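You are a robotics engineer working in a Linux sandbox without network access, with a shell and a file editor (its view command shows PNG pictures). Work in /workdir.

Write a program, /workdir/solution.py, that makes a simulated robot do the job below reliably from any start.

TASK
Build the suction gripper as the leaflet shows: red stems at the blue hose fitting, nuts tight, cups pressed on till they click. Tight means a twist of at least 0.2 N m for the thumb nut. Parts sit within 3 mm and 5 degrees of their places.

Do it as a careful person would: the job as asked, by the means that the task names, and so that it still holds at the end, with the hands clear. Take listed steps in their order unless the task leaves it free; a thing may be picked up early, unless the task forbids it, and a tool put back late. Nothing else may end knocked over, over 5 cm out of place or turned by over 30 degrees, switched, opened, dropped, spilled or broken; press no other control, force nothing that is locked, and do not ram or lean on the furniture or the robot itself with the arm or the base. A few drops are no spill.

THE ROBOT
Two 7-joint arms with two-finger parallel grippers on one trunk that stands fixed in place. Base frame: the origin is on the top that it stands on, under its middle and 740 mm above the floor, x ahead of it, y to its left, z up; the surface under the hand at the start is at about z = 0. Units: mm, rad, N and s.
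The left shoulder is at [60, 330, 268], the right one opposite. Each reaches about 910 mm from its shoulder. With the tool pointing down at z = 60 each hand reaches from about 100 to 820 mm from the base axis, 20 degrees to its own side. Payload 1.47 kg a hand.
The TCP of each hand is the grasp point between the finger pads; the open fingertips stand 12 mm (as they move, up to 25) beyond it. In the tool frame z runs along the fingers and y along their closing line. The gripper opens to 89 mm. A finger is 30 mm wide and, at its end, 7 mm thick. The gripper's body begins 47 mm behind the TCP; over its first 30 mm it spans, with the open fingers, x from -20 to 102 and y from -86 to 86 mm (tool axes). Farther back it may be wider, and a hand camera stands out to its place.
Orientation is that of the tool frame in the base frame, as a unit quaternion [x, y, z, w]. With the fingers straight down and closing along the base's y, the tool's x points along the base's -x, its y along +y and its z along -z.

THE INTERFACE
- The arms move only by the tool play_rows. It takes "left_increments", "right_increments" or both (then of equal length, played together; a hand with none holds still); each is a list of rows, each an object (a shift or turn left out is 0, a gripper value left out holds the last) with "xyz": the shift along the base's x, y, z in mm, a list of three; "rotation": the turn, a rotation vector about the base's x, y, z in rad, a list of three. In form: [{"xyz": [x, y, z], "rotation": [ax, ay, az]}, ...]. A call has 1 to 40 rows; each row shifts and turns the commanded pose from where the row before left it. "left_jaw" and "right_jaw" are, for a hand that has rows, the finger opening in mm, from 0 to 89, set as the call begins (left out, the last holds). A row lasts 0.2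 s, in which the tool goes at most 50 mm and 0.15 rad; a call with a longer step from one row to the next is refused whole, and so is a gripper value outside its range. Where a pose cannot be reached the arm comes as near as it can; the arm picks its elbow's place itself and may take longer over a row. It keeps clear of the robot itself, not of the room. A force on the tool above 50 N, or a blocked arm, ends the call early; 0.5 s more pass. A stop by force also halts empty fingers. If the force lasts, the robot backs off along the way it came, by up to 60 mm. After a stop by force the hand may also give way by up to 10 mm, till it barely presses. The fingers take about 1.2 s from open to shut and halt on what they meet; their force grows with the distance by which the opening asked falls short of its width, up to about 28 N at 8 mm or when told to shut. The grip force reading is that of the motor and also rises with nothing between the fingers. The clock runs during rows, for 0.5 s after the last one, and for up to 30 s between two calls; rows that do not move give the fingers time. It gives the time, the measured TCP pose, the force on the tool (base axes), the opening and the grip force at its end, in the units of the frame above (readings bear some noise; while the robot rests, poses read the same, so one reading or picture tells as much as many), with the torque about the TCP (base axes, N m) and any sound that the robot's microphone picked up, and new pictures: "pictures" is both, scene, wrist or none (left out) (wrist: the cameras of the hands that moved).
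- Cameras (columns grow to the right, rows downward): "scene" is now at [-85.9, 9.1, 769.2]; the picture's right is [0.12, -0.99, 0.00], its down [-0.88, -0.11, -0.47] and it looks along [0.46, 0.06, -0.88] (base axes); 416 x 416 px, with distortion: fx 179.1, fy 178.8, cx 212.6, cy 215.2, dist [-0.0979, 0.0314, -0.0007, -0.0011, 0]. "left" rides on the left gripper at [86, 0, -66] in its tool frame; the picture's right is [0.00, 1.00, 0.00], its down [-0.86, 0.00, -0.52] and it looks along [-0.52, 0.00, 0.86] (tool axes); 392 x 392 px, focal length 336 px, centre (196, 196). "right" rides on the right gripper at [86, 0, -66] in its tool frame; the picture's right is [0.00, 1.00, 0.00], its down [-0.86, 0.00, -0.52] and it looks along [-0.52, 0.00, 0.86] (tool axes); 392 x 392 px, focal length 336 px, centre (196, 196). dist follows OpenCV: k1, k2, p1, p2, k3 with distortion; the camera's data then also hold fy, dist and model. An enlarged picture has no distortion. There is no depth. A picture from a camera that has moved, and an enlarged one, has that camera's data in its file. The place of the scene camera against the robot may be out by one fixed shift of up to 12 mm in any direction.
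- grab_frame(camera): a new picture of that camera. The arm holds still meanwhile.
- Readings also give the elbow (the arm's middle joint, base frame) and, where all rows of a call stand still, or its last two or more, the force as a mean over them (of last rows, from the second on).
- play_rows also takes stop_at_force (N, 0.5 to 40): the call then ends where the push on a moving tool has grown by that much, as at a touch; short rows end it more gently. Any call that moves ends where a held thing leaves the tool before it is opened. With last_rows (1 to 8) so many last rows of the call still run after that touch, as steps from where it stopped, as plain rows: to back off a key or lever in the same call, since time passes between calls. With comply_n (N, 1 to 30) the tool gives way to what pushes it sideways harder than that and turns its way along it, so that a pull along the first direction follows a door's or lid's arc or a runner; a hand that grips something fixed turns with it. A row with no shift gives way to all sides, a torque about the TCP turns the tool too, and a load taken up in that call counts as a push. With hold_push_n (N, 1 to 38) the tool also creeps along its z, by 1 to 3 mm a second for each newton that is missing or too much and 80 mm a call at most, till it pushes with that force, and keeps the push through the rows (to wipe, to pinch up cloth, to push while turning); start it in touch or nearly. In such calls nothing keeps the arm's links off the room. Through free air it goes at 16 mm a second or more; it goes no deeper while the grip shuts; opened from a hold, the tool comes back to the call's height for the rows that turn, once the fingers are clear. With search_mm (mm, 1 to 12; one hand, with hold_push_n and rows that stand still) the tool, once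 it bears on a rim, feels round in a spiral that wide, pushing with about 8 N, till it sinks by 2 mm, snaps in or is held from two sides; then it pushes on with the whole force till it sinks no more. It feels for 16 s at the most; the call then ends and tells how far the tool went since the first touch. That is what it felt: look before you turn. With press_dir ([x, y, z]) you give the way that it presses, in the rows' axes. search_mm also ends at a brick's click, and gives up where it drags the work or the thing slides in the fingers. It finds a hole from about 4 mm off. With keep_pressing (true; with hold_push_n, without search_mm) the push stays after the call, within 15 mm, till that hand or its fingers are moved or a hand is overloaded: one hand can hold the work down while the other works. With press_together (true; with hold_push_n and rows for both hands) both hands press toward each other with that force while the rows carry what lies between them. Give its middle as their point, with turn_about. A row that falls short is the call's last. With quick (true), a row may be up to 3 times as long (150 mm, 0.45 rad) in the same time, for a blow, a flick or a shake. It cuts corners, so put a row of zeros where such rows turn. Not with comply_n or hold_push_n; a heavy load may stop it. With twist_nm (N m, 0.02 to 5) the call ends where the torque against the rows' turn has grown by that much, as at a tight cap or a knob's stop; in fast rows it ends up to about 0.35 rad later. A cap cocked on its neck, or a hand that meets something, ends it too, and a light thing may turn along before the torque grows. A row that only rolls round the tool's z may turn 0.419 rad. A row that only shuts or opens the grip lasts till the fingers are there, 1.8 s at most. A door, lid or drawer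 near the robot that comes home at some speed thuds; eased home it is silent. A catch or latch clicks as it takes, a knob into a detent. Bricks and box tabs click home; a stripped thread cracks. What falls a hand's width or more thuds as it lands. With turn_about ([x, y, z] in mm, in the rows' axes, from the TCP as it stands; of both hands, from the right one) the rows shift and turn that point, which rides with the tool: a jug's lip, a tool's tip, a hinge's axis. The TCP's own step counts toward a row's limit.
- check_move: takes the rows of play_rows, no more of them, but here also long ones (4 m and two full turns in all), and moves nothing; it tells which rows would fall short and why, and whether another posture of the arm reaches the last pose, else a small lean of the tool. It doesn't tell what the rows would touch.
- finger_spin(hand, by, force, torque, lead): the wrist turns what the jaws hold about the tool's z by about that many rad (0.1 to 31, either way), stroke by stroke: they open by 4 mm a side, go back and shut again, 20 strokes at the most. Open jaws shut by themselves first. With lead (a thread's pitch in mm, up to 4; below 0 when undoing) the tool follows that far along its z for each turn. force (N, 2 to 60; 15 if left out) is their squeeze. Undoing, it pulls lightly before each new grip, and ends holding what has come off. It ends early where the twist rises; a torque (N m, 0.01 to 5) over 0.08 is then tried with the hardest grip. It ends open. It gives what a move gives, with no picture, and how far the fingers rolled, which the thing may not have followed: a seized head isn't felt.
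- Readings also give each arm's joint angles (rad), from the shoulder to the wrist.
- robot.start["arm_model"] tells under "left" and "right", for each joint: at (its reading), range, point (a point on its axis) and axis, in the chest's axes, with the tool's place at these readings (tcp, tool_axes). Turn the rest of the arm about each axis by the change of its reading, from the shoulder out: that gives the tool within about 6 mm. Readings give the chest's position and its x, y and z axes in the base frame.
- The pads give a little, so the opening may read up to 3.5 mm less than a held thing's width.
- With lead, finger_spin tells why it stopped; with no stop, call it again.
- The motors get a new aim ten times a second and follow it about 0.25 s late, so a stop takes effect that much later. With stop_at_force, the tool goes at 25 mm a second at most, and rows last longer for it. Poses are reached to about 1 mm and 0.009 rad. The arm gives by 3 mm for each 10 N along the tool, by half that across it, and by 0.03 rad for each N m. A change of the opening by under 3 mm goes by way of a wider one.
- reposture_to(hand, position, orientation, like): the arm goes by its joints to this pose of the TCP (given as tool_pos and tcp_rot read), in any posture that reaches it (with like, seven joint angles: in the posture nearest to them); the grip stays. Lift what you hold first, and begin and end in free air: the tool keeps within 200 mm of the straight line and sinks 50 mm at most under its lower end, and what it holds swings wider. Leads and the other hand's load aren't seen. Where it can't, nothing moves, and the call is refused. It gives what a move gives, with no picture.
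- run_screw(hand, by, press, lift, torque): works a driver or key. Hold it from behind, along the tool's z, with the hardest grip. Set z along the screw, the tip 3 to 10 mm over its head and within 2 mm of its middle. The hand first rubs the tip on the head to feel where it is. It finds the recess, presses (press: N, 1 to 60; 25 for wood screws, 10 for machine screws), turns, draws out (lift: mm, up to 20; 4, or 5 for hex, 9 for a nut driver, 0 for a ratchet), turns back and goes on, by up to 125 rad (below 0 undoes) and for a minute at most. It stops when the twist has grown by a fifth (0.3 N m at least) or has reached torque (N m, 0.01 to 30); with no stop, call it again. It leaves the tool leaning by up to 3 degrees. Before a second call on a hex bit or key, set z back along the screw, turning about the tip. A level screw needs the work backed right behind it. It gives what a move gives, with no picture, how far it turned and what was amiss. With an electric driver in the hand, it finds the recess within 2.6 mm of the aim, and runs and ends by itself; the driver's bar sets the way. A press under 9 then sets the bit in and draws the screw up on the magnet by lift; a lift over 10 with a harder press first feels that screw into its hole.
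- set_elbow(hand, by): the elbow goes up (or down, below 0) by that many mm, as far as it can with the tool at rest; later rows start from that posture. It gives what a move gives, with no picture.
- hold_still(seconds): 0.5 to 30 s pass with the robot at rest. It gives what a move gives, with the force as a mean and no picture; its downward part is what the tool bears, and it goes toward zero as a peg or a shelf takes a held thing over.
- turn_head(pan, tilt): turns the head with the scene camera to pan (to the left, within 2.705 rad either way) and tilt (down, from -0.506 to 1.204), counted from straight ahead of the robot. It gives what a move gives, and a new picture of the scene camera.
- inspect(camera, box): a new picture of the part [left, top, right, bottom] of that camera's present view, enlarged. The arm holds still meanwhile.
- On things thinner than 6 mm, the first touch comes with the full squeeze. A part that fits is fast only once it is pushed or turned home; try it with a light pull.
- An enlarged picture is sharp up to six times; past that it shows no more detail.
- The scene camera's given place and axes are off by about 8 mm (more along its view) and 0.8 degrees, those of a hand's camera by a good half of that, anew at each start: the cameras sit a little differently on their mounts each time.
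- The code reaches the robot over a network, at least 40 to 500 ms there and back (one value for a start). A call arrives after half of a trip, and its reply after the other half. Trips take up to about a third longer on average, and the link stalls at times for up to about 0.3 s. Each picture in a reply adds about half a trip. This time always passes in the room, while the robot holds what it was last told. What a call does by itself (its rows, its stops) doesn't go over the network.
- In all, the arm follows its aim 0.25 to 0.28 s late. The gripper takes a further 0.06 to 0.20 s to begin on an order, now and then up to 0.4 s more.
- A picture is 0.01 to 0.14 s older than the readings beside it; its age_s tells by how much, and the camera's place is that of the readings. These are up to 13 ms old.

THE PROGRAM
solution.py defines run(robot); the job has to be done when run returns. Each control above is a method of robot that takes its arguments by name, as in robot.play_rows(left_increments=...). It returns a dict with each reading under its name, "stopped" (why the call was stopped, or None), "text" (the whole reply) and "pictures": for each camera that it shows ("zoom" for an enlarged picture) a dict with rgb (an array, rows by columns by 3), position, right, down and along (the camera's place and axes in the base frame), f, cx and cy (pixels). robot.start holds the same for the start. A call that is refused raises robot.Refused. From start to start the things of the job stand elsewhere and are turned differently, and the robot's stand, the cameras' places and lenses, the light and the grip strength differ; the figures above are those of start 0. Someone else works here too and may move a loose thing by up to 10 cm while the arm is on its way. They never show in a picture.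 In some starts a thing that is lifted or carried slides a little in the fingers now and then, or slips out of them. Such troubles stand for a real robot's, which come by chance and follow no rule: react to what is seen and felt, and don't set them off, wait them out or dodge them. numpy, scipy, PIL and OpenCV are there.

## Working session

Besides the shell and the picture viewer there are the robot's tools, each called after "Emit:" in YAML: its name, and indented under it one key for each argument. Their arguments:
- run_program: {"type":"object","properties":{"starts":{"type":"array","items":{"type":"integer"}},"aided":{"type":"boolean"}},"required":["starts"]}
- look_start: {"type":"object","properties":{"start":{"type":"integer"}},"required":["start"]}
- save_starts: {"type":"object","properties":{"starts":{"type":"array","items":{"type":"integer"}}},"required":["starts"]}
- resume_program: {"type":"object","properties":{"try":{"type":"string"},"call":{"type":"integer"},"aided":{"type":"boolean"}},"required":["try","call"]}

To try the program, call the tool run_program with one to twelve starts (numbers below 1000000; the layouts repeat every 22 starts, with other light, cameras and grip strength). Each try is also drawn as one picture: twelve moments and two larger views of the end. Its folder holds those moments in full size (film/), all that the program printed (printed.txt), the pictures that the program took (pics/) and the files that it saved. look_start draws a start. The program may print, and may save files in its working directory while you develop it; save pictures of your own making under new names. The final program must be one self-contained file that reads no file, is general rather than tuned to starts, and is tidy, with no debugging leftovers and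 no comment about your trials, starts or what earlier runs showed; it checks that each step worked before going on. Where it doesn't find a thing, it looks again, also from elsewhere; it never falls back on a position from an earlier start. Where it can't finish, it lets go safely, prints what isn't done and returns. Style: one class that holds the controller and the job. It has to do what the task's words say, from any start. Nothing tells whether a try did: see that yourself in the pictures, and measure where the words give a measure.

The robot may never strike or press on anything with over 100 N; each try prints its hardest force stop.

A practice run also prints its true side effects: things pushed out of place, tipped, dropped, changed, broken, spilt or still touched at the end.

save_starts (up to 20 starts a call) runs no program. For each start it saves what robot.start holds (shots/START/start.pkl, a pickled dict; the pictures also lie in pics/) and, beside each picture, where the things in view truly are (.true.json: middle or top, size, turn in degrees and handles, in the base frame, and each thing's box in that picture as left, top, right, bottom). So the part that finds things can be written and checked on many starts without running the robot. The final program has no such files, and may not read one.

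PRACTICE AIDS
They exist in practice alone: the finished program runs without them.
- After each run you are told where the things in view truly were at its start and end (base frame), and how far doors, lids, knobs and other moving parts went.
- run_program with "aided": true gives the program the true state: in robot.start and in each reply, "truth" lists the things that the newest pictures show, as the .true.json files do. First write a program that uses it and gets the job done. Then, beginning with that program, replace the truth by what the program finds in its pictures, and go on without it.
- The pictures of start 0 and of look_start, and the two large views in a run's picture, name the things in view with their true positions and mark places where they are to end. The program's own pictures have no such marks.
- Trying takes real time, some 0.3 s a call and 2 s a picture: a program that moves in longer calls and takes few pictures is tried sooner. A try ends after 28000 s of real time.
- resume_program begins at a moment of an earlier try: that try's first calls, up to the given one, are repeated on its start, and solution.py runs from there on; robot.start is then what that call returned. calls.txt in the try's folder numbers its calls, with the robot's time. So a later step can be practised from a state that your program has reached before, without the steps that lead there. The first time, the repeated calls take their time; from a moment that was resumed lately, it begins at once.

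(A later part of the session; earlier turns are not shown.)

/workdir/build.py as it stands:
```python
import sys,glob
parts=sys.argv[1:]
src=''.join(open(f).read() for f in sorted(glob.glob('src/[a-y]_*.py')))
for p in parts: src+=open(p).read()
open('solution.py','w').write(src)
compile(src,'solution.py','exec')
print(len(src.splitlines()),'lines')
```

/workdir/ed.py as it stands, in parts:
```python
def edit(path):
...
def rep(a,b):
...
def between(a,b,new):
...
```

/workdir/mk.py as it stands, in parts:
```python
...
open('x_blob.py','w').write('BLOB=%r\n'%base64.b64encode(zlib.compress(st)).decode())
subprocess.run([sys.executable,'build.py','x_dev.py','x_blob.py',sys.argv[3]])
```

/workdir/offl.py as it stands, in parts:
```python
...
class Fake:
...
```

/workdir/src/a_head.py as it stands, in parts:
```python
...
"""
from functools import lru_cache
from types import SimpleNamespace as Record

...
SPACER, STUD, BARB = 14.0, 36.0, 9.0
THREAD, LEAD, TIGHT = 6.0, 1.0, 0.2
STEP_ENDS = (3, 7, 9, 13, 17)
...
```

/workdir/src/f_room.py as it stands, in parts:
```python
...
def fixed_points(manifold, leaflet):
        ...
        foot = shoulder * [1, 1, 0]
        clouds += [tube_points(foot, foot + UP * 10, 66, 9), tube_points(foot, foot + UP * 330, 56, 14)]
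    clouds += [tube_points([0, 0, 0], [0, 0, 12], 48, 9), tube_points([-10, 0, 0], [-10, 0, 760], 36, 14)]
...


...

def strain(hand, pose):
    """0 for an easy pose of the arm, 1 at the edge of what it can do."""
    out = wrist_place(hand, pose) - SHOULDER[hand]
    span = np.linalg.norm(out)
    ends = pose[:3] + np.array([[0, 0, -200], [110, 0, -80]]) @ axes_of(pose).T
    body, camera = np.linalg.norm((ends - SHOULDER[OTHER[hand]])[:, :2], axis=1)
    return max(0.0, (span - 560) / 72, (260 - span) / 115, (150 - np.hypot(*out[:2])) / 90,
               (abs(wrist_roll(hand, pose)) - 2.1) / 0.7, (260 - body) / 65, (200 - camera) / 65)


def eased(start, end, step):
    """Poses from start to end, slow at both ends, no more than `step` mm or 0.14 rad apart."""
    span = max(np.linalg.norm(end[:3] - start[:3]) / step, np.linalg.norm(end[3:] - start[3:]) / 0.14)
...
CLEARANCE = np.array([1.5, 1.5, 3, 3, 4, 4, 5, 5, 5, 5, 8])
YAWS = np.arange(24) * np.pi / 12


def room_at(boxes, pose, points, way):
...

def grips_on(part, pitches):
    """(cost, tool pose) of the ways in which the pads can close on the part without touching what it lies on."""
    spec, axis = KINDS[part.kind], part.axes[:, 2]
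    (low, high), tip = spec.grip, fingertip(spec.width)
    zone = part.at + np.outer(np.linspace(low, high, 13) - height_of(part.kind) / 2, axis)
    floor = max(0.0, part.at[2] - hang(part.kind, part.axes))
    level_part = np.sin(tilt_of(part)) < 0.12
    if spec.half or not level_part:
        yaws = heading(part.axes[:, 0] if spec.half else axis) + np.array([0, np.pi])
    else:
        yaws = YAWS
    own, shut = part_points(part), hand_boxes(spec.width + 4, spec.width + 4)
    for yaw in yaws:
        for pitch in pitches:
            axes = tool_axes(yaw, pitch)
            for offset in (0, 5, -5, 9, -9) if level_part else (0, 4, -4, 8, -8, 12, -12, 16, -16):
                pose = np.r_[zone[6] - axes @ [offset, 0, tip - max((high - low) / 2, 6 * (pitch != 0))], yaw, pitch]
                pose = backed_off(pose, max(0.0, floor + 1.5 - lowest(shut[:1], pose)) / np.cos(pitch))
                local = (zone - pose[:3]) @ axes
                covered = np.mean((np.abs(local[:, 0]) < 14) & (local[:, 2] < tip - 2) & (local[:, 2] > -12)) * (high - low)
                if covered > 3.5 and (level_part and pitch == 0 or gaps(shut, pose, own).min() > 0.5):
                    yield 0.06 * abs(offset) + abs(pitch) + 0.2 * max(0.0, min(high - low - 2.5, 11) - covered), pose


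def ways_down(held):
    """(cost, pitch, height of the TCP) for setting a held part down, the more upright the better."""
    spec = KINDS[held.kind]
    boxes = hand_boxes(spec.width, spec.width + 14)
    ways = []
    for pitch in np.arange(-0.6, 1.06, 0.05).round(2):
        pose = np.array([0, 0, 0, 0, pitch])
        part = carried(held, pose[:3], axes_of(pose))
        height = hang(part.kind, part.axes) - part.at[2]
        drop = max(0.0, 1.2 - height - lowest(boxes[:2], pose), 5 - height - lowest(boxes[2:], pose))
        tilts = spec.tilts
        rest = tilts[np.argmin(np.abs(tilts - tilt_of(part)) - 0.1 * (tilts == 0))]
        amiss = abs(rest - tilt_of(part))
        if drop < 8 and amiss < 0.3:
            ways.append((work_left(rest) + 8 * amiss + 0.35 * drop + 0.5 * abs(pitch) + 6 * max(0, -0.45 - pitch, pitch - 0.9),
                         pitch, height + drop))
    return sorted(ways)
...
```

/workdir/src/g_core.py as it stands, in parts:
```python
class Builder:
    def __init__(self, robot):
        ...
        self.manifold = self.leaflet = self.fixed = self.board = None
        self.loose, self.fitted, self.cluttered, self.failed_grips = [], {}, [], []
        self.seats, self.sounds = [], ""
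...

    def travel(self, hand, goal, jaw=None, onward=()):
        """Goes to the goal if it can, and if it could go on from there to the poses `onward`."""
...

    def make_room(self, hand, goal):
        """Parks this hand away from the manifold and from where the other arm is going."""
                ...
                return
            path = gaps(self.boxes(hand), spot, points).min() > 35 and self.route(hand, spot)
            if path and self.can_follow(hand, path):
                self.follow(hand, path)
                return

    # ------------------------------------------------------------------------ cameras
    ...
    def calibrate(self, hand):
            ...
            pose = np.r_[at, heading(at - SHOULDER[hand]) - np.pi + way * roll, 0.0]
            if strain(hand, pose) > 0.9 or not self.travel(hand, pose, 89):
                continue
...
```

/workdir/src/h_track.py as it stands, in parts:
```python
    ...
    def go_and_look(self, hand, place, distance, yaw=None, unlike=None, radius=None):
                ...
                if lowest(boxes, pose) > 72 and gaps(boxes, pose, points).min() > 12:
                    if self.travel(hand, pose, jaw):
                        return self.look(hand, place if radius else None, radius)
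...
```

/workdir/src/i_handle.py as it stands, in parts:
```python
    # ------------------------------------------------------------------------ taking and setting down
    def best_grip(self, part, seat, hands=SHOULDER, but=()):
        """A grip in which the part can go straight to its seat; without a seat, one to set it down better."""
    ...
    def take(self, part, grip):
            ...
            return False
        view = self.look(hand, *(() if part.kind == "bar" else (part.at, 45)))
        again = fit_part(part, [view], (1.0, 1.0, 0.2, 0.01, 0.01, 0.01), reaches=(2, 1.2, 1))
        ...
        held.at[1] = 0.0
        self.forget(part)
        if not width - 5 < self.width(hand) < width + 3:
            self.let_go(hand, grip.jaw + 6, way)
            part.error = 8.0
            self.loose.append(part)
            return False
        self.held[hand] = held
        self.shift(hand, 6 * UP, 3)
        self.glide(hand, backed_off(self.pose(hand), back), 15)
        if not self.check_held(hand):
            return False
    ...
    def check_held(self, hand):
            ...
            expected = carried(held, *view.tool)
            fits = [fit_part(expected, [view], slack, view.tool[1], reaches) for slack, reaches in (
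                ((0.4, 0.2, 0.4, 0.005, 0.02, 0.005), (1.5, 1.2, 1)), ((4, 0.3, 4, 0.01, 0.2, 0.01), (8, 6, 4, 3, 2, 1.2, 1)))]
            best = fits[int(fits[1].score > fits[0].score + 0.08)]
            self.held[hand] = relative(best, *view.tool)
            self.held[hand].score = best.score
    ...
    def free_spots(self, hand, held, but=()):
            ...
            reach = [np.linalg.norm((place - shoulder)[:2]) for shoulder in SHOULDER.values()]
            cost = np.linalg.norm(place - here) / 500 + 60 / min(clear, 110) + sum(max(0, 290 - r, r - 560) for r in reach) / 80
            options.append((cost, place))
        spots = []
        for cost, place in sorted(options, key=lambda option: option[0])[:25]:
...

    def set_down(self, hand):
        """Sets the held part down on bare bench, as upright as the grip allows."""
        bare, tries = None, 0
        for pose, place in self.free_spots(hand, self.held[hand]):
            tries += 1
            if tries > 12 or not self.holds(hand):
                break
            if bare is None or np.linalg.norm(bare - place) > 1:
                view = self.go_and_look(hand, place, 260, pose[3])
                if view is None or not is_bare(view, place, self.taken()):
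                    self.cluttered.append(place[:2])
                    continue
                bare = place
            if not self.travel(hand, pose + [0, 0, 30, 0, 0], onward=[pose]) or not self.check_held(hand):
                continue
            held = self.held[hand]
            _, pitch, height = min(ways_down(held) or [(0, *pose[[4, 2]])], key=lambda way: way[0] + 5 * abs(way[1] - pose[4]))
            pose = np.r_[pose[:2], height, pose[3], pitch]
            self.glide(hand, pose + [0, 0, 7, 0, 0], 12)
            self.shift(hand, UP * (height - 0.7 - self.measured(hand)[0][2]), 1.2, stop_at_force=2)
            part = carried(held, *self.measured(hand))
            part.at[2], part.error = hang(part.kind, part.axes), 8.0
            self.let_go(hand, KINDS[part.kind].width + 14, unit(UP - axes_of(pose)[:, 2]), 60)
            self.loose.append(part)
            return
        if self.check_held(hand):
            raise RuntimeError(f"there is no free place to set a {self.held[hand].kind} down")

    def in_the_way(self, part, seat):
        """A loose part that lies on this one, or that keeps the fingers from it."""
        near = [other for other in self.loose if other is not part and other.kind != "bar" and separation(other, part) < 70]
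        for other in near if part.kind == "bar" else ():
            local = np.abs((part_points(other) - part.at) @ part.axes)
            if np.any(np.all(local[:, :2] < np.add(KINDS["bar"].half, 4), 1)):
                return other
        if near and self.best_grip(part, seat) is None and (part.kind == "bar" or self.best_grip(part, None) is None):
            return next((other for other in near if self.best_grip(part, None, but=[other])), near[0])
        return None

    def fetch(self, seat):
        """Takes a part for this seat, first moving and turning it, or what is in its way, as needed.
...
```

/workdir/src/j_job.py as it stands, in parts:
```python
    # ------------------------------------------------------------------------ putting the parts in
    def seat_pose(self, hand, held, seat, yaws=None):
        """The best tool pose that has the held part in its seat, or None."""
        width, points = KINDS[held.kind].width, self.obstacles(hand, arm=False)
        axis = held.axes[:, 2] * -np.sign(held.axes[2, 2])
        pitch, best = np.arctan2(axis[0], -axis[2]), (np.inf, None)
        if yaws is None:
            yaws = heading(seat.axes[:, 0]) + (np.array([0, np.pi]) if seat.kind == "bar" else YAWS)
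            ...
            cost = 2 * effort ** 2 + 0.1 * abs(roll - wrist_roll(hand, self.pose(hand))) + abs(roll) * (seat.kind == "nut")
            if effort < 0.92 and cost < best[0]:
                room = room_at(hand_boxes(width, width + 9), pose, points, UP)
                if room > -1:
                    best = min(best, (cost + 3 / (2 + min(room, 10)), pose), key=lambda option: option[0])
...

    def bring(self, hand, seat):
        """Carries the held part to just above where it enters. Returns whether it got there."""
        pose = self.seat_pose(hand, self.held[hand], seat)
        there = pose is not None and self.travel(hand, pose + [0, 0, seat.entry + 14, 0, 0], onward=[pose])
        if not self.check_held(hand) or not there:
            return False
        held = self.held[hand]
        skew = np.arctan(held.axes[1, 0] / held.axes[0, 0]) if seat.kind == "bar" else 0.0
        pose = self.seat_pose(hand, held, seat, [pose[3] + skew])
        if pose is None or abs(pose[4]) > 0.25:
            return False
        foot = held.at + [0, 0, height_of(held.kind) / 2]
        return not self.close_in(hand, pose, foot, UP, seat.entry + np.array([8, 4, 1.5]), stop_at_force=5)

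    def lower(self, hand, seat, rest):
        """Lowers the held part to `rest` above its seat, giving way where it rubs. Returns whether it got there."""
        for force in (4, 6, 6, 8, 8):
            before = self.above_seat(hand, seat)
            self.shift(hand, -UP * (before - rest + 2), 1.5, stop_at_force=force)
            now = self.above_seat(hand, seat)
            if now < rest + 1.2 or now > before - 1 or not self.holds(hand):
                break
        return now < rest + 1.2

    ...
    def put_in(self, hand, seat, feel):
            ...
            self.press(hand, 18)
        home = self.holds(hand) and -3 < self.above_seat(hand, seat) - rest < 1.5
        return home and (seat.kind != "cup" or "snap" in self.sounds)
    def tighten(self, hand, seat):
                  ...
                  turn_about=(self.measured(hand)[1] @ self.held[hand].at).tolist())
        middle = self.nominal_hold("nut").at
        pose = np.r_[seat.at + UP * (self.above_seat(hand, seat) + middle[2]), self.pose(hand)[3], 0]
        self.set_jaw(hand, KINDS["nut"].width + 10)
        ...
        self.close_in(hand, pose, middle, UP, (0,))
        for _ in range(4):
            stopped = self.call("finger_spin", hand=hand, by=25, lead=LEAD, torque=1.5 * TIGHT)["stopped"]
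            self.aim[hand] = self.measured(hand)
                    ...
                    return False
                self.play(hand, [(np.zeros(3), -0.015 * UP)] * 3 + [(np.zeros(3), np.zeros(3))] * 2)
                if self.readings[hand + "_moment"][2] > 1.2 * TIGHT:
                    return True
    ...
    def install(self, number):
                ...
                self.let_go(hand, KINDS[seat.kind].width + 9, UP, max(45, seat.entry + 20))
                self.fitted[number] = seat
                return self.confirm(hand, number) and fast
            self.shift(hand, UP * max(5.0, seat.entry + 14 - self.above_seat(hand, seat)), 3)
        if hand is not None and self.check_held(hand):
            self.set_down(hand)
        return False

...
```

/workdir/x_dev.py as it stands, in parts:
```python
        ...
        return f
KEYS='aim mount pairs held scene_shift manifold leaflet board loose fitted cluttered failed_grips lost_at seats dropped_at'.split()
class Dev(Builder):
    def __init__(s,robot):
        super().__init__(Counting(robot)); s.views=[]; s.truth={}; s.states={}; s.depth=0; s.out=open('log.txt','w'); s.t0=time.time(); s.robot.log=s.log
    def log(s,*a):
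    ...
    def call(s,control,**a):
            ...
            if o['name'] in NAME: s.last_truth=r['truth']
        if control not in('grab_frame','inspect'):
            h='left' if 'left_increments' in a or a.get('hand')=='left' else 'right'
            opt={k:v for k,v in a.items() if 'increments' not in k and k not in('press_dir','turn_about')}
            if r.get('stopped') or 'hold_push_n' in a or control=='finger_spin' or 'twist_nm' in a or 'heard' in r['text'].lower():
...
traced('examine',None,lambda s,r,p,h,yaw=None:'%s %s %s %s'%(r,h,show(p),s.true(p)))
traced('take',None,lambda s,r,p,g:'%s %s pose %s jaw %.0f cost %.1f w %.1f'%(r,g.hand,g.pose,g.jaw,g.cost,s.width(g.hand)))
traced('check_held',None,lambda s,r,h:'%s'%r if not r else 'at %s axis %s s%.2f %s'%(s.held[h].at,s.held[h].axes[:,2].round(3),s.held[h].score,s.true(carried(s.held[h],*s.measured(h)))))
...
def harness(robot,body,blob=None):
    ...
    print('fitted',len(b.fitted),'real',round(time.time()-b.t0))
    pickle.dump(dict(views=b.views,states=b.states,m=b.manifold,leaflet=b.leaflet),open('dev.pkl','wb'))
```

View /workdir/v/a.png

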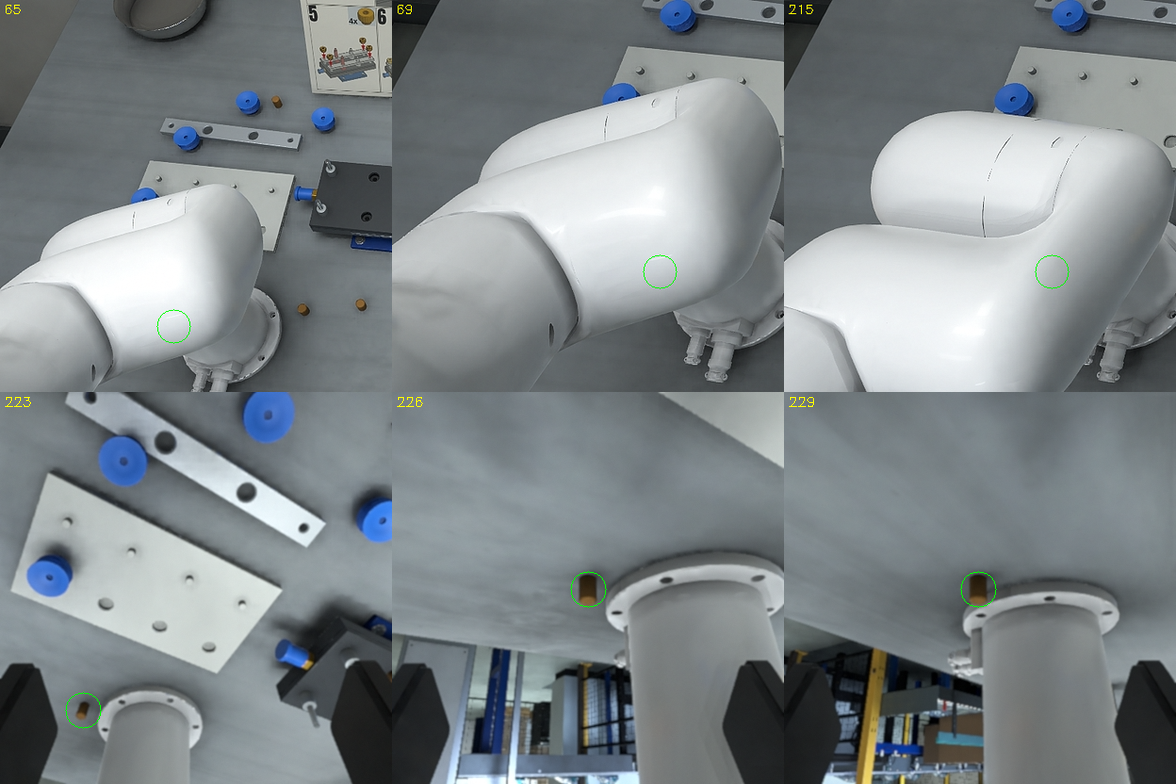

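```bash
cd /workdir && cp -r src src_v1 && python - <<'EOF'
exec(open('ed.py').read())
edit('src/a_head.py')
rep("from functools import lru_cache\n","import heapq\nfrom collections import Counter\nfrom functools import lru_cache\nfrom itertools import islice\n")
edit('src/f_room.py')
rep("tube_points(foot, foot + UP * 330, 56, 14)]","tube_points(foot, foot + UP * 330, 56, 14),\n                   block_points((*foot[:2], 0), 35, 32, (20, 45, 70), 12, x=-85)]")
between("def strain(hand, pose):","def eased(",'''def strain(hand, pose):
    """0 for an easy pose of the arm, 1 at the edge of what it can do."""
    out = wrist_place(hand, pose) - SHOULDER[hand]
    span, roll = np.linalg.norm(out), abs(wrist_roll(hand, pose))
    ends = pose[:3] + np.array([[0, 0, -200], [110, 0, -80]]) @ axes_of(pose).T
    body, camera = np.linalg.norm((ends - SHOULDER[OTHER[hand]])[:, :2], axis=1)
    low_wrist = (pose[4] * np.cos(roll) - 0.6) / 0.45
    return max(0.0, (span - 560) / 72, (260 - span) / 110, (150 - np.hypot(*out[:2])) / 90, (roll - 2.1) / 0.85,
               (260 - body) / 65, (200 - camera) / 65, low_wrist)


''')
between("def grips_on(part, pitches):","def ways_down(",'''def grips_on(part, pitches):
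    """The ways in which the pads can close on the part without touching what it lies on.

    Yields (cost, the part in the tool frame, the tool poses that hold it so).
    """
    spec, axis = KINDS[part.kind], part.axes[:, 2]
    (low, high), tip = spec.grip, fingertip(spec.width)
    zone = part.at + np.outer(np.linspace(low, high, 13) - height_of(part.kind) / 2, axis)
    floor = max(0.0, part.at[2] - hang(part.kind, part.axes))
    stands = np.sin(tilt_of(part)) < 0.12
    all_round = stands and not spec.half
    own, shut = part_points(part), hand_boxes(spec.width + 4, spec.width + 4)

    def grip(yaw, pitch, offset):
        square = stands and pitch == 0
        depth = (high - low) / 2 if square else np.clip((high - low) / 2, 6, 8)
        pose = np.r_[zone[6] - tool_axes(yaw, pitch) @ [offset, 0, tip - depth], yaw, pitch]
        pose = backed_off(pose, max(0.0, floor + 1.5 - lowest(shut[:1], pose)) / np.cos(pitch))
        for rise in (0, 4, 8):
            local = (zone - pose[:3] - UP * rise) @ axes_of(pose)
            covered = np.mean((np.abs(local[:, 0]) < 14) & (local[:, 2] < tip - 2) & (local[:, 2] > -12)) * (high - low)
            if covered > 3.5 and (square or gaps(shut, pose, own - UP * rise).min() > 0.5):
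                return 0.06 * abs(offset) + abs(pitch) + 0.2 * max(0.0, min(high - low - 2.5, 11) - covered), pose + [0, 0, rise, 0, 0]
        return None, None

    for yaw in (0.0,) if all_round else heading(part.axes[:, 0] if spec.half else axis) + np.array([0, np.pi]):
        for pitch in pitches:
            for offset in (0, 5, -5, 9, -9) if stands else (0, 4, -4, 8, -8, 12, -12, 16, -16):
                cost, pose = grip(yaw, pitch, offset)
                if pose is not None:
                    yield cost, relative(part, pose[:3], axes_of(pose)), [
                        np.r_[zone[6] + turn(UP * more) @ (pose[:3] - zone[6]), yaw + more, pitch]
                        for more in (YAWS if all_round else (0.0,))]


def righting_pitch(held):
    """The pitch of the tool at which the held part stands upright."""
    pitch = np.arctan2(held.axes[0, 2], -held.axes[2, 2])
    return (pitch + 0.9) % np.pi - 0.9 if held.kind in ("filter", "bar") else pitch


''')
rep("np.arange(-0.6, 1.06, 0.05).round(2)","np.arange(-0.7, 1.16, 0.05).round(2)")
rep("YAWS = np.arange(24) * np.pi / 12\n","YAWS = np.arange(24) * np.pi / 12\nPITCHES = (0.0, -0.25, 0.25, -0.45, 0.45, -0.58, 0.6, -0.68, 0.8, 0.95)\n")

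edit('src/g_core.py')
between("    def travel(self","    def make_room(",'''    def raise_elbow(self, hand):
        """Brings the elbow back over the line from shoulder to wrist, away from the walls and the mast."""
        out = unit((wrist_place(hand, self.pose(hand)) - SHOULDER[hand]) * [1, 1, 0])
        if abs(np.cross(out, self.readings[hand + "_elbow"] - SHOULDER[hand])[2]) > 45:
            self.call("set_elbow", hand=hand, by=300)

    def travel(self, hand, goal, jaw=None, onward=()):
        """Goes to the goal if it can, and if it could go on from there to the poses `onward`."""
        path = self.route(hand, goal, jaw)
        if not path or not self.can_follow(hand, [*path, *onward]):
            return False
        bearings = np.unwrap([heading(wrist_place(hand, pose) - SHOULDER[hand]) for pose in path])
        swept = np.cumsum(np.abs(np.diff(bearings, prepend=bearings[0])))
        legs = np.floor(swept / (swept[-1] + 1e-6) * np.ceil(swept[-1] / 0.9))
        for leg in np.unique(legs):
            stopped = self.follow(hand, [pose for pose, k in zip(path, legs) if k == leg], jaw)
            self.raise_elbow(hand)
            if stopped:
                return False
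        self.trust_readings(hand, 0.5)
        return True

''')
rep('''            path = gaps(self.boxes(hand), spot, points).min() > 35 and self.route(hand, spot)
            if path and self.can_follow(hand, path):
                self.follow(hand, path)
                return
''','''            if gaps(self.boxes(hand), spot, points).min() > 35 and self.travel(hand, spot):
                return
''')
rep('''            if strain(hand, pose) > 0.9 or not self.travel(hand, pose, 89):''','''            if strain(hand, pose) > 0.9 or not self.reach(hand, pose, 89):''')
rep('''    def make_room(self, hand, goal):''','''    def reach(self, hand, goal, jaw=None, onward=()):
        self.make_room(OTHER[hand], goal)
        return self.travel(hand, goal, jaw, onward)

    def make_room(self, hand, goal):''')
rep("self.loose, self.fitted, self.cluttered, self.failed_grips = [], {}, [], []","self.taken_from = {hand: None for hand in SHOULDER}\n        self.loose, self.fitted, self.cluttered, self.failed_grips = [], {}, [], []")

edit('src/h_track.py')
rep("if self.travel(hand, pose, jaw):","if self.reach(hand, pose, jaw):")
rep('''                    self.forget(part)
        return self.is_loose(part)
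''','''                    self.forget(part)
        for other in sorted(self.loose, key=lambda other: (other is not part, other.error)):
            for twin in self.loose if self.is_loose(other) else ():
                if twin is not other and twin.kind == other.kind and separation(twin, other) < radius_of(other.kind):
                    self.forget(twin)
        return self.is_loose(part)
''')

edit('src/i_handle.py')
between("    def best_grip(self","        view = self.look(hand, *(() if part.kind",'''    def grips(self, part, seat, but=()):
        """The ways to take a part, the best first; `direct` ones go straight to the seat, the others back to the bench."""
        width, queue = KINDS[part.kind].width, []
        for cost, held, poses in grips_on(part, PITCHES if tilt_of(part) < 0.2 else np.arange(-6, 11) / 10):
            lean = abs(righting_pitch(held))
            plans = [(False, 2.5 + 5 * (part.kind == "bar") + way[0]) for way in ways_down(held)[:1]]
            if seat is not None and lean < (0.2 if part.kind == "nut" else 1.5):
                plans.append((True, 2 * lean + 3 * (lean > 0.2)))
            for hand, pose in ((hand, pose) for hand in SHOULDER for pose in poses):
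                effort = strain(hand, pose)
                if effort < 0.97:
                    swing = abs(wrist_roll(hand, pose) - wrist_roll(hand, self.pose(hand)))
                    total = cost + 3 * effort ** 2 + 0.1 * swing + np.linalg.norm(pose[:2] - SHOULDER[hand][:2]) / 500
                    queue += [Record(cost=total + extra + more, hand=hand, pose=pose, jaw=width + spare, held=held, direct=direct)
                              for direct, extra in plans for spare, more in ((15, 0.0), (7, 0.8))]
        queue = sorted((grip.cost, k, False, grip) for k, grip in enumerate(queue))
        points, seatable = self.obstacles("left", [part, *but], arm=False), {}
        while queue:
            cost, k, checked, grip = heapq.heappop(queue)
            if any(hand == grip.hand and np.linalg.norm((grip.pose - pose) * [1, 1, 1, 0, 160]) < 14
                   and abs(wrap(grip.pose[3] - pose[3])) < 0.4 for hand, pose in self.failed_grips):
                continue
            if checked:
                yield grip
                continue
            room = room_at(hand_boxes(width, grip.jaw), grip.pose, points, -axes_of(grip.pose)[:, 2])
            key = grip.hand, id(grip.held)
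            if room >= 0 and grip.direct and key not in seatable:
                seatable[key] = self.seat_pose(grip.hand, grip.held, seat) is not None
            if room >= 0 and (not grip.direct or seatable[key]):
                heapq.heappush(queue, (cost + 4 / (1 + min(room, 10)) - 4 / 11, k, True, grip))

    def best_grip(self, part, seat, but=()):
        return next(self.grips(part, seat, but), None)

    def approach(self, part, grip):
        self.failed_grips.append((grip.hand, grip.pose))
        return self.reach(grip.hand, backed_off(grip.pose, STAND_OFF[part.kind.endswith("stem")]), grip.jaw, [grip.pose])

    def take(self, part, grip):
        """From just before the part, grips it and lifts it. Returns whether the hand holds it."""
        hand, pose, width = grip.hand, grip.pose, KINDS[part.kind].width
        way, tip = -axes_of(pose)[:, 2], np.array([0, 0, fingertip(width)])
''')
rep('''        self.held[hand] = held
        self.shift(hand, 6 * UP, 3)
        self.glide(hand, backed_off(self.pose(hand), back), 15)
''','''        self.held[hand], self.taken_from[hand] = held, pose
        self.shift(hand, 6 * UP, 3)
        self.glide(hand, backed_off(self.pose(hand), STAND_OFF[part.kind.endswith("stem")]), 15)
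''')
between("            fits = [fit_part(expected","            self.held[hand] = relative(best",'''            fits = [fit_part(expected, [view], (shift, 0.25, shift, 0.005, tilt, 0.005), view.tool[1], reaches)
                    for shift, tilt, reaches in ((0.4, 0.01, (1.5, 1.2, 1)), (4, 0.01, (8, 6, 4, 3, 2, 1.2, 1)),
                                                 (4, 0.2, (8, 6, 4, 3, 2, 1.2, 1)))]
            best = fits[np.argmax([fit.score - 0.08 * k for k, fit in enumerate(fits)])]
''')
rep("for r in reach) / 80\n","for r in reach) / 80\n            cost += max(0, 240 - np.linalg.norm(place)) / 60\n")
between("    def set_down(self",None,'''    def set_down(self, hand):
        """Sets the held part down on bare bench, as upright as the grip allows, or else where it came from."""
        bare = None
        for pose, place in islice(self.free_spots(hand, self.held[hand]), 12):
            if self.holds(hand) and (bare is None or np.linalg.norm(bare - place) > 1):
                view = self.go_and_look(hand, place, 260, pose[3])
                if view is None or not is_bare(view, place, self.taken()):
                    self.cluttered.append(place[:2])
                    continue
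                bare = place
            if self.holds(hand) and self.reach(hand, pose + [0, 0, 30, 0, 0], onward=[pose]) and self.check_held(hand):
                ways = ways_down(self.held[hand]) or [(0, *pose[[4, 2]])]
                _, pitch, height = min(ways, key=lambda way: way[0] + 5 * abs(way[1] - pose[4]))
                return self.put_down(hand, np.r_[pose[:2], height, pose[3], pitch])
        pose = self.taken_from[hand]
        if self.check_held(hand):
            if not self.reach(hand, backed_off(pose, 45) + [0, 0, 7, 0, 0]):
                raise RuntimeError("there is no place to set a part down")
            self.put_down(hand, pose)

    def put_down(self, hand, pose):
        self.glide(hand, pose + [0, 0, 7, 0, 0], 10, stop_at_force=4)
        self.shift(hand, UP * (pose[2] - 0.7 - self.measured(hand)[0][2]), 1.2, stop_at_force=2)
        part = carried(self.held[hand], *self.measured(hand))
        part.error = 8.0
        self.let_go(hand, KINDS[part.kind].width + 14, unit(UP - axes_of(pose)[:, 2]), 60)
        self.loose.append(part)

    def in_the_way(self, part, seat):
        """A loose part that lies on this one, or that keeps the fingers from it."""
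        near = [other for other in self.loose if other is not part and other.kind != "bar" and separation(other, part) < 70]
        for other in near if part.kind == "bar" else ():
            local = np.abs((part_points(other) - part.at) @ part.axes)
            if np.any(np.all(local[:, :2] < np.add(KINDS["bar"].half, 4), 1)):
                return other

        def can_take(but):
            grip = self.best_grip(part, seat, but)
            return grip is not None and (grip.direct or part.kind != "bar")

        if not near or can_take([]) or not can_take(near):
            return None
        return next((other for other in near if can_take([other])), min(near, key=lambda other: separation(other, part)))

    def fetch(self, seat):
        """Takes a part for this seat, first moving and turning it, or what is in its way, as needed.

        Returns the hand that holds it, or None if something fell on the way.
        """
        blocker, snags = None, Counter()

        def trouble(part):
            return np.linalg.norm(part.at - seat.at) / 300 + work_left(tilt_of(part)) / 30 - part.score + snags[id(part)]

        for _ in range(20):
            if self.dropped_at is not None:
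                return None
            if not any(part.kind == seat.kind for part in self.loose):
                self.search(seat.kind, self.lost_at)
            self.lost_at = None
            part = blocker or min((part for part in self.loose if part.kind == seat.kind), key=trouble)
            aim = None if blocker else seat
            grip, blocker = self.best_grip(part, aim), None
            if not self.examine(part, grip.hand if grip else self.nearest_hand(part.at), grip and grip.pose[3]):
                self.lost_at = part.at
                continue
            snags[id(part)] += 0.3
            blocker = self.in_the_way(part, aim)
            if blocker:
                continue
            grip = next((grip for grip in islice(self.grips(part, aim), 16) if self.approach(part, grip)), None)
            if grip is None:
                self.failed_grips = []
            elif self.take(part, grip):
                if grip.direct:
                    return grip.hand
                self.set_down(grip.hand)
        raise RuntimeError(f"no {seat.kind} could be picked up")
''')
edit('src/f_room.py')
rep("PITCHES = (","STAND_OFF = (32, 45)\nPITCHES = (")
edit('src/j_job.py')
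between("        width, points = KINDS[held.kind].width","        if yaws is None:",'''        width, points = KINDS[held.kind].width, self.obstacles(hand, arm=False)
        pitch, best = righting_pitch(held), (np.inf, None)
''')
rep('''            if effort < 0.92 and cost < best[0]:
                room = room_at(hand_boxes(width, width + 9), pose, points, UP)
                if room > -1:''','''            if effort < 0.92 + 0.08 * (len(yaws) == 1) and cost < best[0]:
                room = room_at(hand_boxes(width, width + 9), pose + [0, 0, FREE_FALL * (seat.kind == "filter"), 0, 0], points, UP)
                if room > -1 - (len(yaws) == 1):''')
between("    def bring(self","    def lower(self",'''    def bring(self, hand, seat):
        """Carries the held part to just above where it enters. Returns whether it got there."""
        yaws = list(heading(seat.axes[:, 0]) + (np.array([0, np.pi]) if seat.kind == "bar" else YAWS))
        there = False
        for _ in range(5):
            pose = self.seat_pose(hand, self.held[hand], seat, yaws)
            if pose is None or not self.holds(hand):
                break
            there = self.reach(hand, pose + [0, 0, seat.entry + 14, 0, 0], onward=[pose])
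            if there:
                break
            yaws = [yaw for yaw in yaws if abs(wrap(yaw - pose[3])) > 0.4]
        if not self.check_held(hand) or not there:
            return False
        held = self.held[hand]
        along = held.axes[:, 0] @ tool_axes(0, pose[4]).T
        final = self.seat_pose(hand, held, seat, [pose[3] - np.arctan(along[1] / along[0]) * (seat.kind == "bar")])
        if final is None or abs(final[4] - pose[4]) > 0.3:
            return False
        foot = held.at - UP @ axes_of(final) * height_of(held.kind) / 2
        return not self.close_in(hand, final, foot, UP, seat.entry + np.array([8, 4, 1.5]), stop_at_force=5)

''')
rep('''    def seat_pose(self, hand, held, seat, yaws=None):''','''    def seat_pose(self, hand, held, seat, yaws=None):''')
rep('''        home = self.holds(hand) and -3 < self.above_seat(hand, seat) - rest < 1.5''','''        home = self.holds(hand) and -3 < self.above_seat(hand, seat) - rest < 1.5 + FREE_FALL * (seat.kind == "filter")''')
rep('''        middle = self.nominal_hold("nut").at
''','''        middle = np.array([0, 0, fingertip(KINDS["nut"].width) - 2.7])
''')
rep("for _ in range(4):\n            stopped = self.call(\"finger_spin\", hand=hand, by=25, lead=LEAD, torque=1.5 * TIGHT)","for _ in range(7):\n            stopped = self.call(\"finger_spin\", hand=hand, by=25, lead=LEAD, torque=2 * TIGHT)")
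rep("[(np.zeros(3), -0.015 * UP)] * 3 +","[(np.zeros(3), -0.015 * UP)] * 4 +")
rep("> 1.2 * TIGHT","> 1.3 * TIGHT")
rep('''                self.fitted[number] = seat
                return self.confirm(hand, number) and fast
''','''                self.fitted[number] = seat
                if self.confirm(hand, number) and not fast:
                    del self.fitted[number]
                    raise RuntimeError("a nut could not be tightened")
                return number in self.fitted
''')
edit('src/a_head.py')
rep("THREAD, LEAD, TIGHT = 6.0, 1.0, 0.2","THREAD, LEAD, TIGHT, FREE_FALL = 6.0, 1.0, 0.2, 2.0")
edit('x_dev.py')
rep("failed_grips lost_at","failed_grips taken_from lost_at")
rep("'%s %s pose %s jaw %.0f cost %.1f w %.1f'%(r,g.hand,","'%s direct %s %s pose %s jaw %.0f cost %.1f w %.1f'%(r,g.direct,g.hand,")
rep("        if control not in('grab_frame','inspect'):\n","        if control not in('grab_frame','inspect'):\n            s.joints.append((s.robot.n,control,*[(r[h+'_tool_pos'],r[h+'_elbow'],r[h+'_joint angles'],r[h+'_tcp_rot']) for h in SHOULDER],r['t']))\n")
rep("s.views=[];","s.views=[]; s.joints=[];")
rep("views=b.views,","views=b.views,joints=b.joints,")
EOF
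cat > t1.py <<'EOF'
from offl import *
for s,kind in ((2,'bar'),(10,'cup'),(1,'red stem'),(4,'red stem'),(9,'red stem'),(11,'red stem'),(5,'filter'),(7,'filter')):
    b=builder('015_start%d'%s,396 if s==2 else None); seat=b.seats[b.open_seats()[0]]; b.failed_grips=[]
    for p in b.loose:
        if p.kind==kind:
            t=time.time(); out=[]
            for g in islice(b.grips(p,seat),3):
                out.append('%s %s %s c%.1f st%.2f'%('D' if g.direct else 'R',g.hand[0],g.pose[2:],g.cost,strain(g.hand,g.pose))); b.failed_grips.append((g.hand,g.pose))
            b.failed_grips=[]
            print(s,p.kind,p.at.round(),'%.1fs'%(time.time()-t),' | '.join(out))
EOF
python t1.py
```

```text
2 bar [395. 289.   5.] 0.4s 
2 bar [ 147. -167.    5.] 0.2s D r [30.68  5.02 -0.45] c6.6 st0.52 | D r [30.68  1.88  0.45] c6.7 st0.53 | D r [29.51  5.02 -0.25] c7.5 st0.92
10 cup [256. 450.  23.] 6.3s 
10 cup [256. 450.  23.] 6.5s 
10 cup [421. -89.  13.] 0.8s D r [35.81  2.36  0.  ] c0.9 st0.00 | D r [35.81  2.88  0.  ] c0.9 st0.00 | D r [35.81  1.83  0.  ] c0.9 st0.00
10 cup [-72.  84.  16.] 2.3s R r [33.28 -1.72 -0.2 ] c13.2 st0.46 | R r [32.85 -1.72 -0.3 ] c13.7 st0.55 | R r [32.73 -1.72 -0.1 ] c13.6 st0.46
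1 red stem [ 215. -466.   34.] 0.5s R r [46.53  2.09 -0.45] c3.7 st0.09 | R r [46.53  2.62 -0.45] c3.7 st0.06 | R r [46.53  1.57 -0.45] c3.9 st0.31
4 red stem [ 142. -233.   34.] 0.5s R r [45.43  4.19 -0.58] c5.2 st0.47 | R r [46.53  4.19 -0.45] c5.3 st0.77 | R r [45.24  0.    0.6 ] c5.3 st0.67
9 red stem [ 248. -389.   33.] 0.5s R r [46.53  2.88 -0.45] c3.7 st0.13 | R r [46.53  2.09 -0.45] c4.0 st0.33 | R r [46.53  3.4  -0.45] c3.8 st0.25
11 red stem [ 236. -271.   34.] 0.6s R r [46.53  2.62 -0.45] c4.3 st0.48 | R r [45.23  5.5   0.6 ] c4.5 st0.38 | R r [43.02  5.24  0.8 ] c4.6 st0.28
5 filter [ 51. 412.   9.] 0.7s R l [31.09  4.71 -0.58] c6.6 st0.85 | R l [31.09  5.24 -0.58] c6.8 st0.89 | R l [30.85  4.71 -0.68] c6.5 st0.61
7 filter [128. 400.   9.] 0.4s R l [30.48  6.02  0.8 ] c5.8 st0.66 | R l [30.48  1.83  0.8 ] c5.9 st0.68 | R l [31.09  4.19 -0.58] c6.0 st0.73
```

```bash
cd /workdir && cat > x_a.py <<'EOF'
_tighten=Dev.tighten
def fast_tighten(s,hand,seat):
    if seat is s.seats[10] and REAL_NUT: return _tighten(s,hand,seat)
    s.play(hand, [(np.zeros(3), -0.13 * UP)] * 12, hold_push_n=4, twist_nm=0.15, turn_about=(s.measured(hand)[1] @ s.held[hand].at).tolist())
    seat.at=seat.at+UP*THREAD
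    return True
Dev.tighten=fast_tighten
REAL_NUT=True
def run(robot):
    harness(robot,lambda b:b.run())
EOF
python build.py x_dev.py x_a.py && python -m pyflakes solution.py 2>/dev/null | head
```

```text
1919 lines
```

Emit:
run_program:
  starts: [3,5,7,9]
  aided: true

```text
start 3: the program ran to its end; ended at 5043 s after 10527 calls; force stops 0; side effects: none; picture: runs/016_start3/film.png
truly, at the start (base frame, mm): long stem middle [95.0, -31.0, 34.0], turned -34.0 degrees; dust filter middle [705.0, 305.0, 9.0], turned 88.0 degrees; long stem middle [195.0, 18.0, 34.0], turned 33.0 degrees; dust filter middle [381.0, 454.0, 9.0], turned 126.0 degrees; short stem middle [141.0, -163.0, 25.0], turned -66.0 degrees; dust filter middle [391.0, 214.0, 9.0], turned 0.0 degrees; short stem middle [113.0, -119.0, 25.0], turned 0.0 degrees; clamp bar middle [488.0, 163.0, 5.0], turned -149.0 degrees; clamp bar middle [191.0, -216.0, 5.0], turned 29.0 degrees; thumb nut middle [168.0, 62.0, 9.0], turned -81.0 degrees; suction cup middle [559.0, 433.0, 13.0], turned -172.0 degrees; thumb nut middle [89.0, 184.0, 9.0], turned -173.0 degrees; suction cup middle [527.0, 191.0, 23.0], turned 174.0 degrees; thumb nut middle [159.0, -34.0, 9.0], turned 113.0 degrees; suction cup middle [513.0, 309.0, 23.0], turned 76.0 degrees; thumb nut middle [20.0, -134.0, 9.0], turned -134.0 degrees
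truly, at the end (base frame, mm): long stem middle [95.0, -31.0, 34.0], turned -34.0 degrees; long stem middle [195.0, 18.0, 34.0], turned 33.0 degrees; short stem middle [141.0, -163.0, 25.0], turned -66.0 degrees; dust filter middle [235.0, -79.0, 9.0], turned -60.0 degrees; short stem middle [113.0, -119.0, 25.0], turned 0.0 degrees; clamp bar middle [488.0, 163.0, 5.0], turned -149.0 degrees; clamp bar middle [191.0, -216.0, 5.0], turned 29.0 degrees; thumb nut middle [168.0, 62.0, 9.0], turned -81.0 degrees; suction cup middle [559.0, 433.0, 13.0], turned -172.0 degrees; thumb nut middle [89.0, 184.0, 9.0], turned -173.0 degrees; suction cup middle [527.0, 191.0, 23.0], turned 174.0 degrees; thumb nut middle [159.0, -34.0, 9.0], turned 113.0 degrees; suction cup middle [513.0, 309.0, 23.0], turned 76.0 degrees; thumb nut middle [20.0, -134.0, 9.0], turned -134.0 degrees; suction cup middle [452.0, 150.0, 23.0], turned -78.0 degrees; leaflet middle [542.0, -30.0, 133.0], turned -142.0 degrees
Stopped: no filter could be picked up.
Not fitted: filter, filter, filter, filter, red stem, red stem, grey stem, grey stem, bar, bar, nut, nut, nut, nut, cup, cup, cup, cup.
fitted 0 real 20381

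start 5: the program ran to its end; ended at 3107 s after 1664 calls; force stops 4, the hardest at 55 N; side effects: none; picture: runs/016_start5/film.png
truly, at the start (base frame, mm): dust filter middle [419.0, 359.0, 9.0], turned 12.0 degrees; long stem middle [283.0, -68.0, 34.0], turned -116.0 degrees; long stem middle [172.0, -4.0, 34.0], turned 174.0 degrees; short stem middle [294.0, -146.0, 25.0], turned 148.0 degrees; short stem middle [154.0, -222.0, 25.0], turned 171.0 degrees; clamp bar middle [356.0, 416.0, 5.0], turned -92.0 degrees; clamp bar middle [337.0, -299.0, 5.0], turned 98.0 degrees; thumb nut middle [112.0, 26.0, 9.0], turned 169.0 degrees; thumb nut middle [281.0, 4.0, 9.0], turned 105.0 degrees; suction cup middle [334.0, 473.0, 13.0], turned -114.0 degrees; thumb nut middle [65.0, -137.0, 9.0], turned 111.0 degrees; suction cup middle [407.0, 398.0, 13.0], turned 179.0 degrees; thumb nut middle [197.0, -298.0, 9.0], turned -116.0 degrees; suction cup middle [388.0, 276.0, 13.0], turned -30.0 degrees; leaflet middle [548.0, 103.0, 133.0], turned -88.0 degrees; parts board middle [236.0, 412.0, 9.0], turned -91.0 degrees
truly, at the end (base frame, mm): long stem middle [222.0, 176.0, 82.0], turned -85.0 degrees; long stem middle [282.0, 177.0, 82.0], turned 175.0 degrees; short stem middle [222.0, 104.0, 73.0], turned 179.0 degrees; short stem middle [282.0, 105.0, 73.0], turned 170.0 degrees; clamp bar middle [222.0, 139.0, 67.0], turned -90.0 degrees; clamp bar middle [282.0, 141.0, 67.0], turned -90.0 degrees; thumb nut middle [314.0, -159.0, 9.0], turned -128.0 degrees; thumb nut middle [253.0, -70.0, 9.0], turned 135.0 degrees; suction cup middle [373.0, -70.0, 13.0], turned 157.0 degrees; thumb nut middle [373.0, 21.0, 9.0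], turned 135.0 degrees; suction cup middle [407.0, 398.0, 13.0], turned 179.0 degrees; thumb nut middle [197.0, -298.0, 9.0], turned -116.0 degrees; suction cup middle [388.0, 276.0, 13.0], turned -30.0 degrees; parts board middle [236.0, 412.0, 9.0], turned -91.0 degrees; torch middle [617.0, -300.0, 22.0], turned -104.0 degrees; parts bin middle [562.0, -650.0, 63.0], turned -90.0 degrees
Stopped: no nut could be picked up.
Not fitted: nut, nut, nut, nut, cup, cup, cup, cup.
fitted 10 real 3568

start 7: the program ran to its end; ended at 1657 s after 875 calls; force stops 0; side effects: none; picture: runs/016_start7/film.png
truly, at the start (base frame, mm): long stem middle [244.0, -82.0, 34.0], turned -5.0 degrees; long stem middle [397.0, 17.0, 34.0], turned -172.0 degrees; short stem middle [322.0, -54.0, 25.0], turned -165.0 degrees; dust filter middle [530.0, 401.0, 9.0], turned 97.0 degrees; short stem middle [386.0, -162.0, 25.0], turned 173.0 degrees; clamp bar middle [407.0, 360.0, 5.0], turned -90.0 degrees; clamp bar middle [448.0, 46.0, 5.0], turned -91.0 degrees; thumb nut middle [114.0, 74.0, 9.0], turned -113.0 degrees; suction cup middle [397.0, 506.0, 13.0], turned -176.0 degrees; thumb nut middle [256.0, -135.0, 9.0], turned 147.0 degrees; suction cup middle [406.0, 366.0, 23.0], turned -107.0 degrees; thumb nut middle [179.0, -157.0, 9.0], turned 33.0 degrees; suction cup middle [340.0, 377.0, 23.0], turned 91.0 degrees; thumb nut middle [159.0, -220.0, 9.0], turned -117.0 degrees; suction cup middle [465.0, 294.0, 13.0], turned -124.0 degrees; leaflet middle [619.0, 84.0, 133.0], turned -94.0 degrees
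truly, at the end (base frame, mm): long stem middle [333.0, 126.0, 82.0], turned 11.0 degrees; long stem middle [273.0, 126.0, 82.0], turned -147.0 degrees; short stem middle [273.0, 53.0, 73.0], turned -148.0 degrees; short stem middle [332.0, 53.0, 73.0], turned -158.0 degrees; clamp bar middle [332.0, 89.0, 67.0], turned -90.0 degrees; clamp bar middle [272.0, 89.0, 67.0], turned -90.0 degrees; thumb nut middle [272.0, 184.0, 81.0], turned -106.0 degrees; suction cup middle [333.0, 126.0, 119.0], turned 124.0 degrees; thumb nut middle [332.0, 184.0, 87.0], turned 118.0 degrees; suction cup middle [273.0, 126.0, 119.0], turned -107.0 degrees; thumb nut middle [272.0, -4.0, 87.0], turned 95.0 degrees; suction cup middle [273.0, 53.0, 101.0], turned 1.0 degrees; thumb nut middle [332.0, -4.0, 87.0], turned 153.0 degrees; suction cup middle [332.0, 53.0, 101.0], turned -169.0 degrees; parts board middle [297.0, 416.0, 9.0], turned -94.0 degrees; torch middle [667.0, -350.0, 22.0], turned -104.0 degrees
The suction gripper is built.
fitted 18 real 2197

start 9: the program ran to its end; ended at 2000 s after 925 calls; force stops 0; side effects: none; picture: runs/016_start9/film.png
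truly, at the start (base frame, mm): dust filter middle [404.0, -172.0, 9.0], turned -82.0 degrees; long stem middle [310.0, -398.0, 34.0], turned -89.0 degrees; short stem middle [342.0, -464.0, 25.0], turned 115.0 degrees; dust filter middle [482.0, 159.0, 9.0], turned 125.0 degrees; short stem middle [412.0, -565.0, 25.0], turned -144.0 degrees; clamp bar middle [351.0, 68.0, 5.0], turned -63.0 degrees; clamp bar middle [415.0, -312.0, 5.0], turned 88.0 degrees; suction cup middle [161.0, 114.0, 23.0], turned 160.0 degrees; thumb nut middle [359.0, -391.0, 9.0], turned 101.0 degrees; suction cup middle [295.0, 50.0, 13.0], turned 142.0 degrees; suction cup middle [376.0, 75.0, 14.0], turned 98.0 degrees; thumb nut middle [323.0, -587.0, 9.0], turned 172.0 degrees; suction cup middle [455.0, -57.0, 13.0], turned 63.0 degrees; leaflet middle [578.0, -328.0, 133.0], turned -84.0 degrees; parts board middle [186.0, 15.0, 9.0], turned -75.0 degrees
truly, at the end (base frame, mm): long stem middle [273.0, -175.0, 82.0], turned -49.0 degrees; clamp bar middle [332.0, -210.0, 67.0], turned -90.0 degrees; clamp bar middle [273.0, -210.0, 67.0], turned 90.0 degrees; thumb nut middle [332.0, -304.0, 87.0], turned 92.0 degrees; suction cup middle [332.0, -174.0, 119.0], turned 116.0 degrees; thumb nut middle [272.0, -116.0, 81.0], turned 165.0 degrees; suction cup middle [273.0, -175.0, 119.0], turned -49.0 degrees; thumb nut middle [332.0, -116.0, 87.0], turned 139.0 degrees; suction cup middle [272.0, -246.0, 101.0], turned -3.0 degrees; thumb nut middle [272.0, -304.0, 87.0], turned -141.0 degrees; suction cup middle [332.0, -246.0, 101.0], turned 51.0 degrees; steel parts dish middle [637.0, 240.0, 21.0], turned -90.0 degrees; parts board middle [186.0, 15.0, 9.0], turned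 -75.0 degrees
The suction gripper is built.
fitted 18 real 2512
```

```bash
cd /workdir && python stats.py 016; grep -c set_elbow runs/016*/calls.txt; grep -h "tighten ->" runs/016*/log.txt; grep -h "check:" runs/016*/log.txt | cut -c12-170 | head -20
```

```text
016_start3 181.6 examine!@324 filter; examine!@425 filter; examine!@713 filter; examine!@1326 filter; examine!@1939 filter; examine!@2552 filter; examine!@3163 filter; examine!@3774 filter; examine!@4385 filter; examine!@4996 filter; examine!@5607 filter; examine!@6218 filter; examine!@6829 filter; examine!@7440 filter
016_start5 3095.1 thud@134 filter; check_held!@137 filter; install!@137 filter; leant@267 filter; slide@268 filter [-1.85 -0.02  2.22  0.  ]; bring!@268 filter; install!@280 filter; bring!@310 filter; install!@322 filter; bring!@363 filter; install!@375 filter; thud@398 filter; check_held!@398 filter; bring!@398 filter
016_start7 1646.2 examine!@268 filter; slide@465 bar [-0.14  0.02  4.59  0.  ]; put_in!@470 bar; slide@535 bar [-0.07  0.04  3.18  0.  ]
016_start9 1983.5 slide@276 red stem [-0.13 -0.07  3.52  0.  ]; slide@301 red stem [ 0.98 -0.07  6.06  0.  ]
runs/016_start3/calls.txt:8
runs/016_start5/calls.txt:142
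runs/016_start7/calls.txt:47
runs/016_start9/calls.txt:61
 602 1231.4   tighten -> True M [0.02, 0.01, 0.28] z 98.7
 560 1325.6   tighten -> True M [0.01, -0.11, 0.3] z 97.6
      check: (row 1: the arm would meet the other arm; short by 14.0 mm and 0.0 rad; another posture of the arm reaches the last pose)
      check: (row 1: the arm would meet the other arm; short by 14.0 mm and 0.0 rad; another posture of the arm reaches the last pose)
      check: (row 1: the arm would meet the other arm; short by 14.0 mm and 0.0 rad; another posture of the arm reaches the last pose)
      check: (row 1: the arm would meet the other arm; short by 14.0 mm and 0.0 rad; another posture of the arm reaches the last pose)
      check: (row 1: the arm would meet the other arm; short by 14.0 mm and 0.0 rad; another posture of the arm reaches the last pose)
      check: (row 1: the arm would meet the other arm; short by 14.0 mm and 0.0 rad; another posture of the arm reaches the last pose)
      check: (row 1: the arm would meet the other arm; short by 12.0 mm and 0.0 rad; another posture of the arm reaches the last pose)
      check: (row 1: the arm would meet the other arm; short by 14.0 mm and 0.0 rad; another posture of the arm reaches the last pose)
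      check: (row 1: the arm would meet the other arm; short by 50.0 mm and 0.0 rad; another posture of the arm reaches the last pose)
      check: (row 1: the arm would meet the other arm; short by 14.0 mm and 0.0 rad; another posture of the arm reaches the last pose)
      check: (row 1: the arm would meet the other arm; short by 50.0 mm and 0.0 rad; another posture of the arm reaches the last pose)
      check: (row 1: the arm would meet the other arm; short by 14.0 mm and 0.0 rad; another posture of the arm reaches the last pose)
      check: (row 1: the arm would meet the other arm; short by 14.0 mm and 0.0 rad; another posture of the arm reaches the last pose)
      check: (row 1: the arm would meet the other arm; short by 14.0 mm and 0.0 rad; another posture of the arm reaches the last pose)
      check: (row 1: the arm would meet the other arm; short by 14.0 mm and 0.0 rad; another posture of the arm reaches the last pose)
      check: (row 1: the arm would meet the other arm; short by 50.0 mm and 0.0 rad; another posture of the arm reaches the last pose)
      check: (row 1: the arm would meet the other arm; short by 50.0 mm and 0.0 rad; another posture of the arm reaches the last pose)
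      check: (row 1: the arm would meet the other arm; short by 50.0 mm and 0.0 rad; another posture of the arm reaches the last pose)
      check: (row 1: the arm would meet the other arm; short by 50.0 mm and 0.0 rad; another posture of the arm reaches the last pose)
      check: (row 1: the arm would meet the other arm; short by 14.0 mm and 0.0 rad; another posture of the arm reaches the last pose)
```

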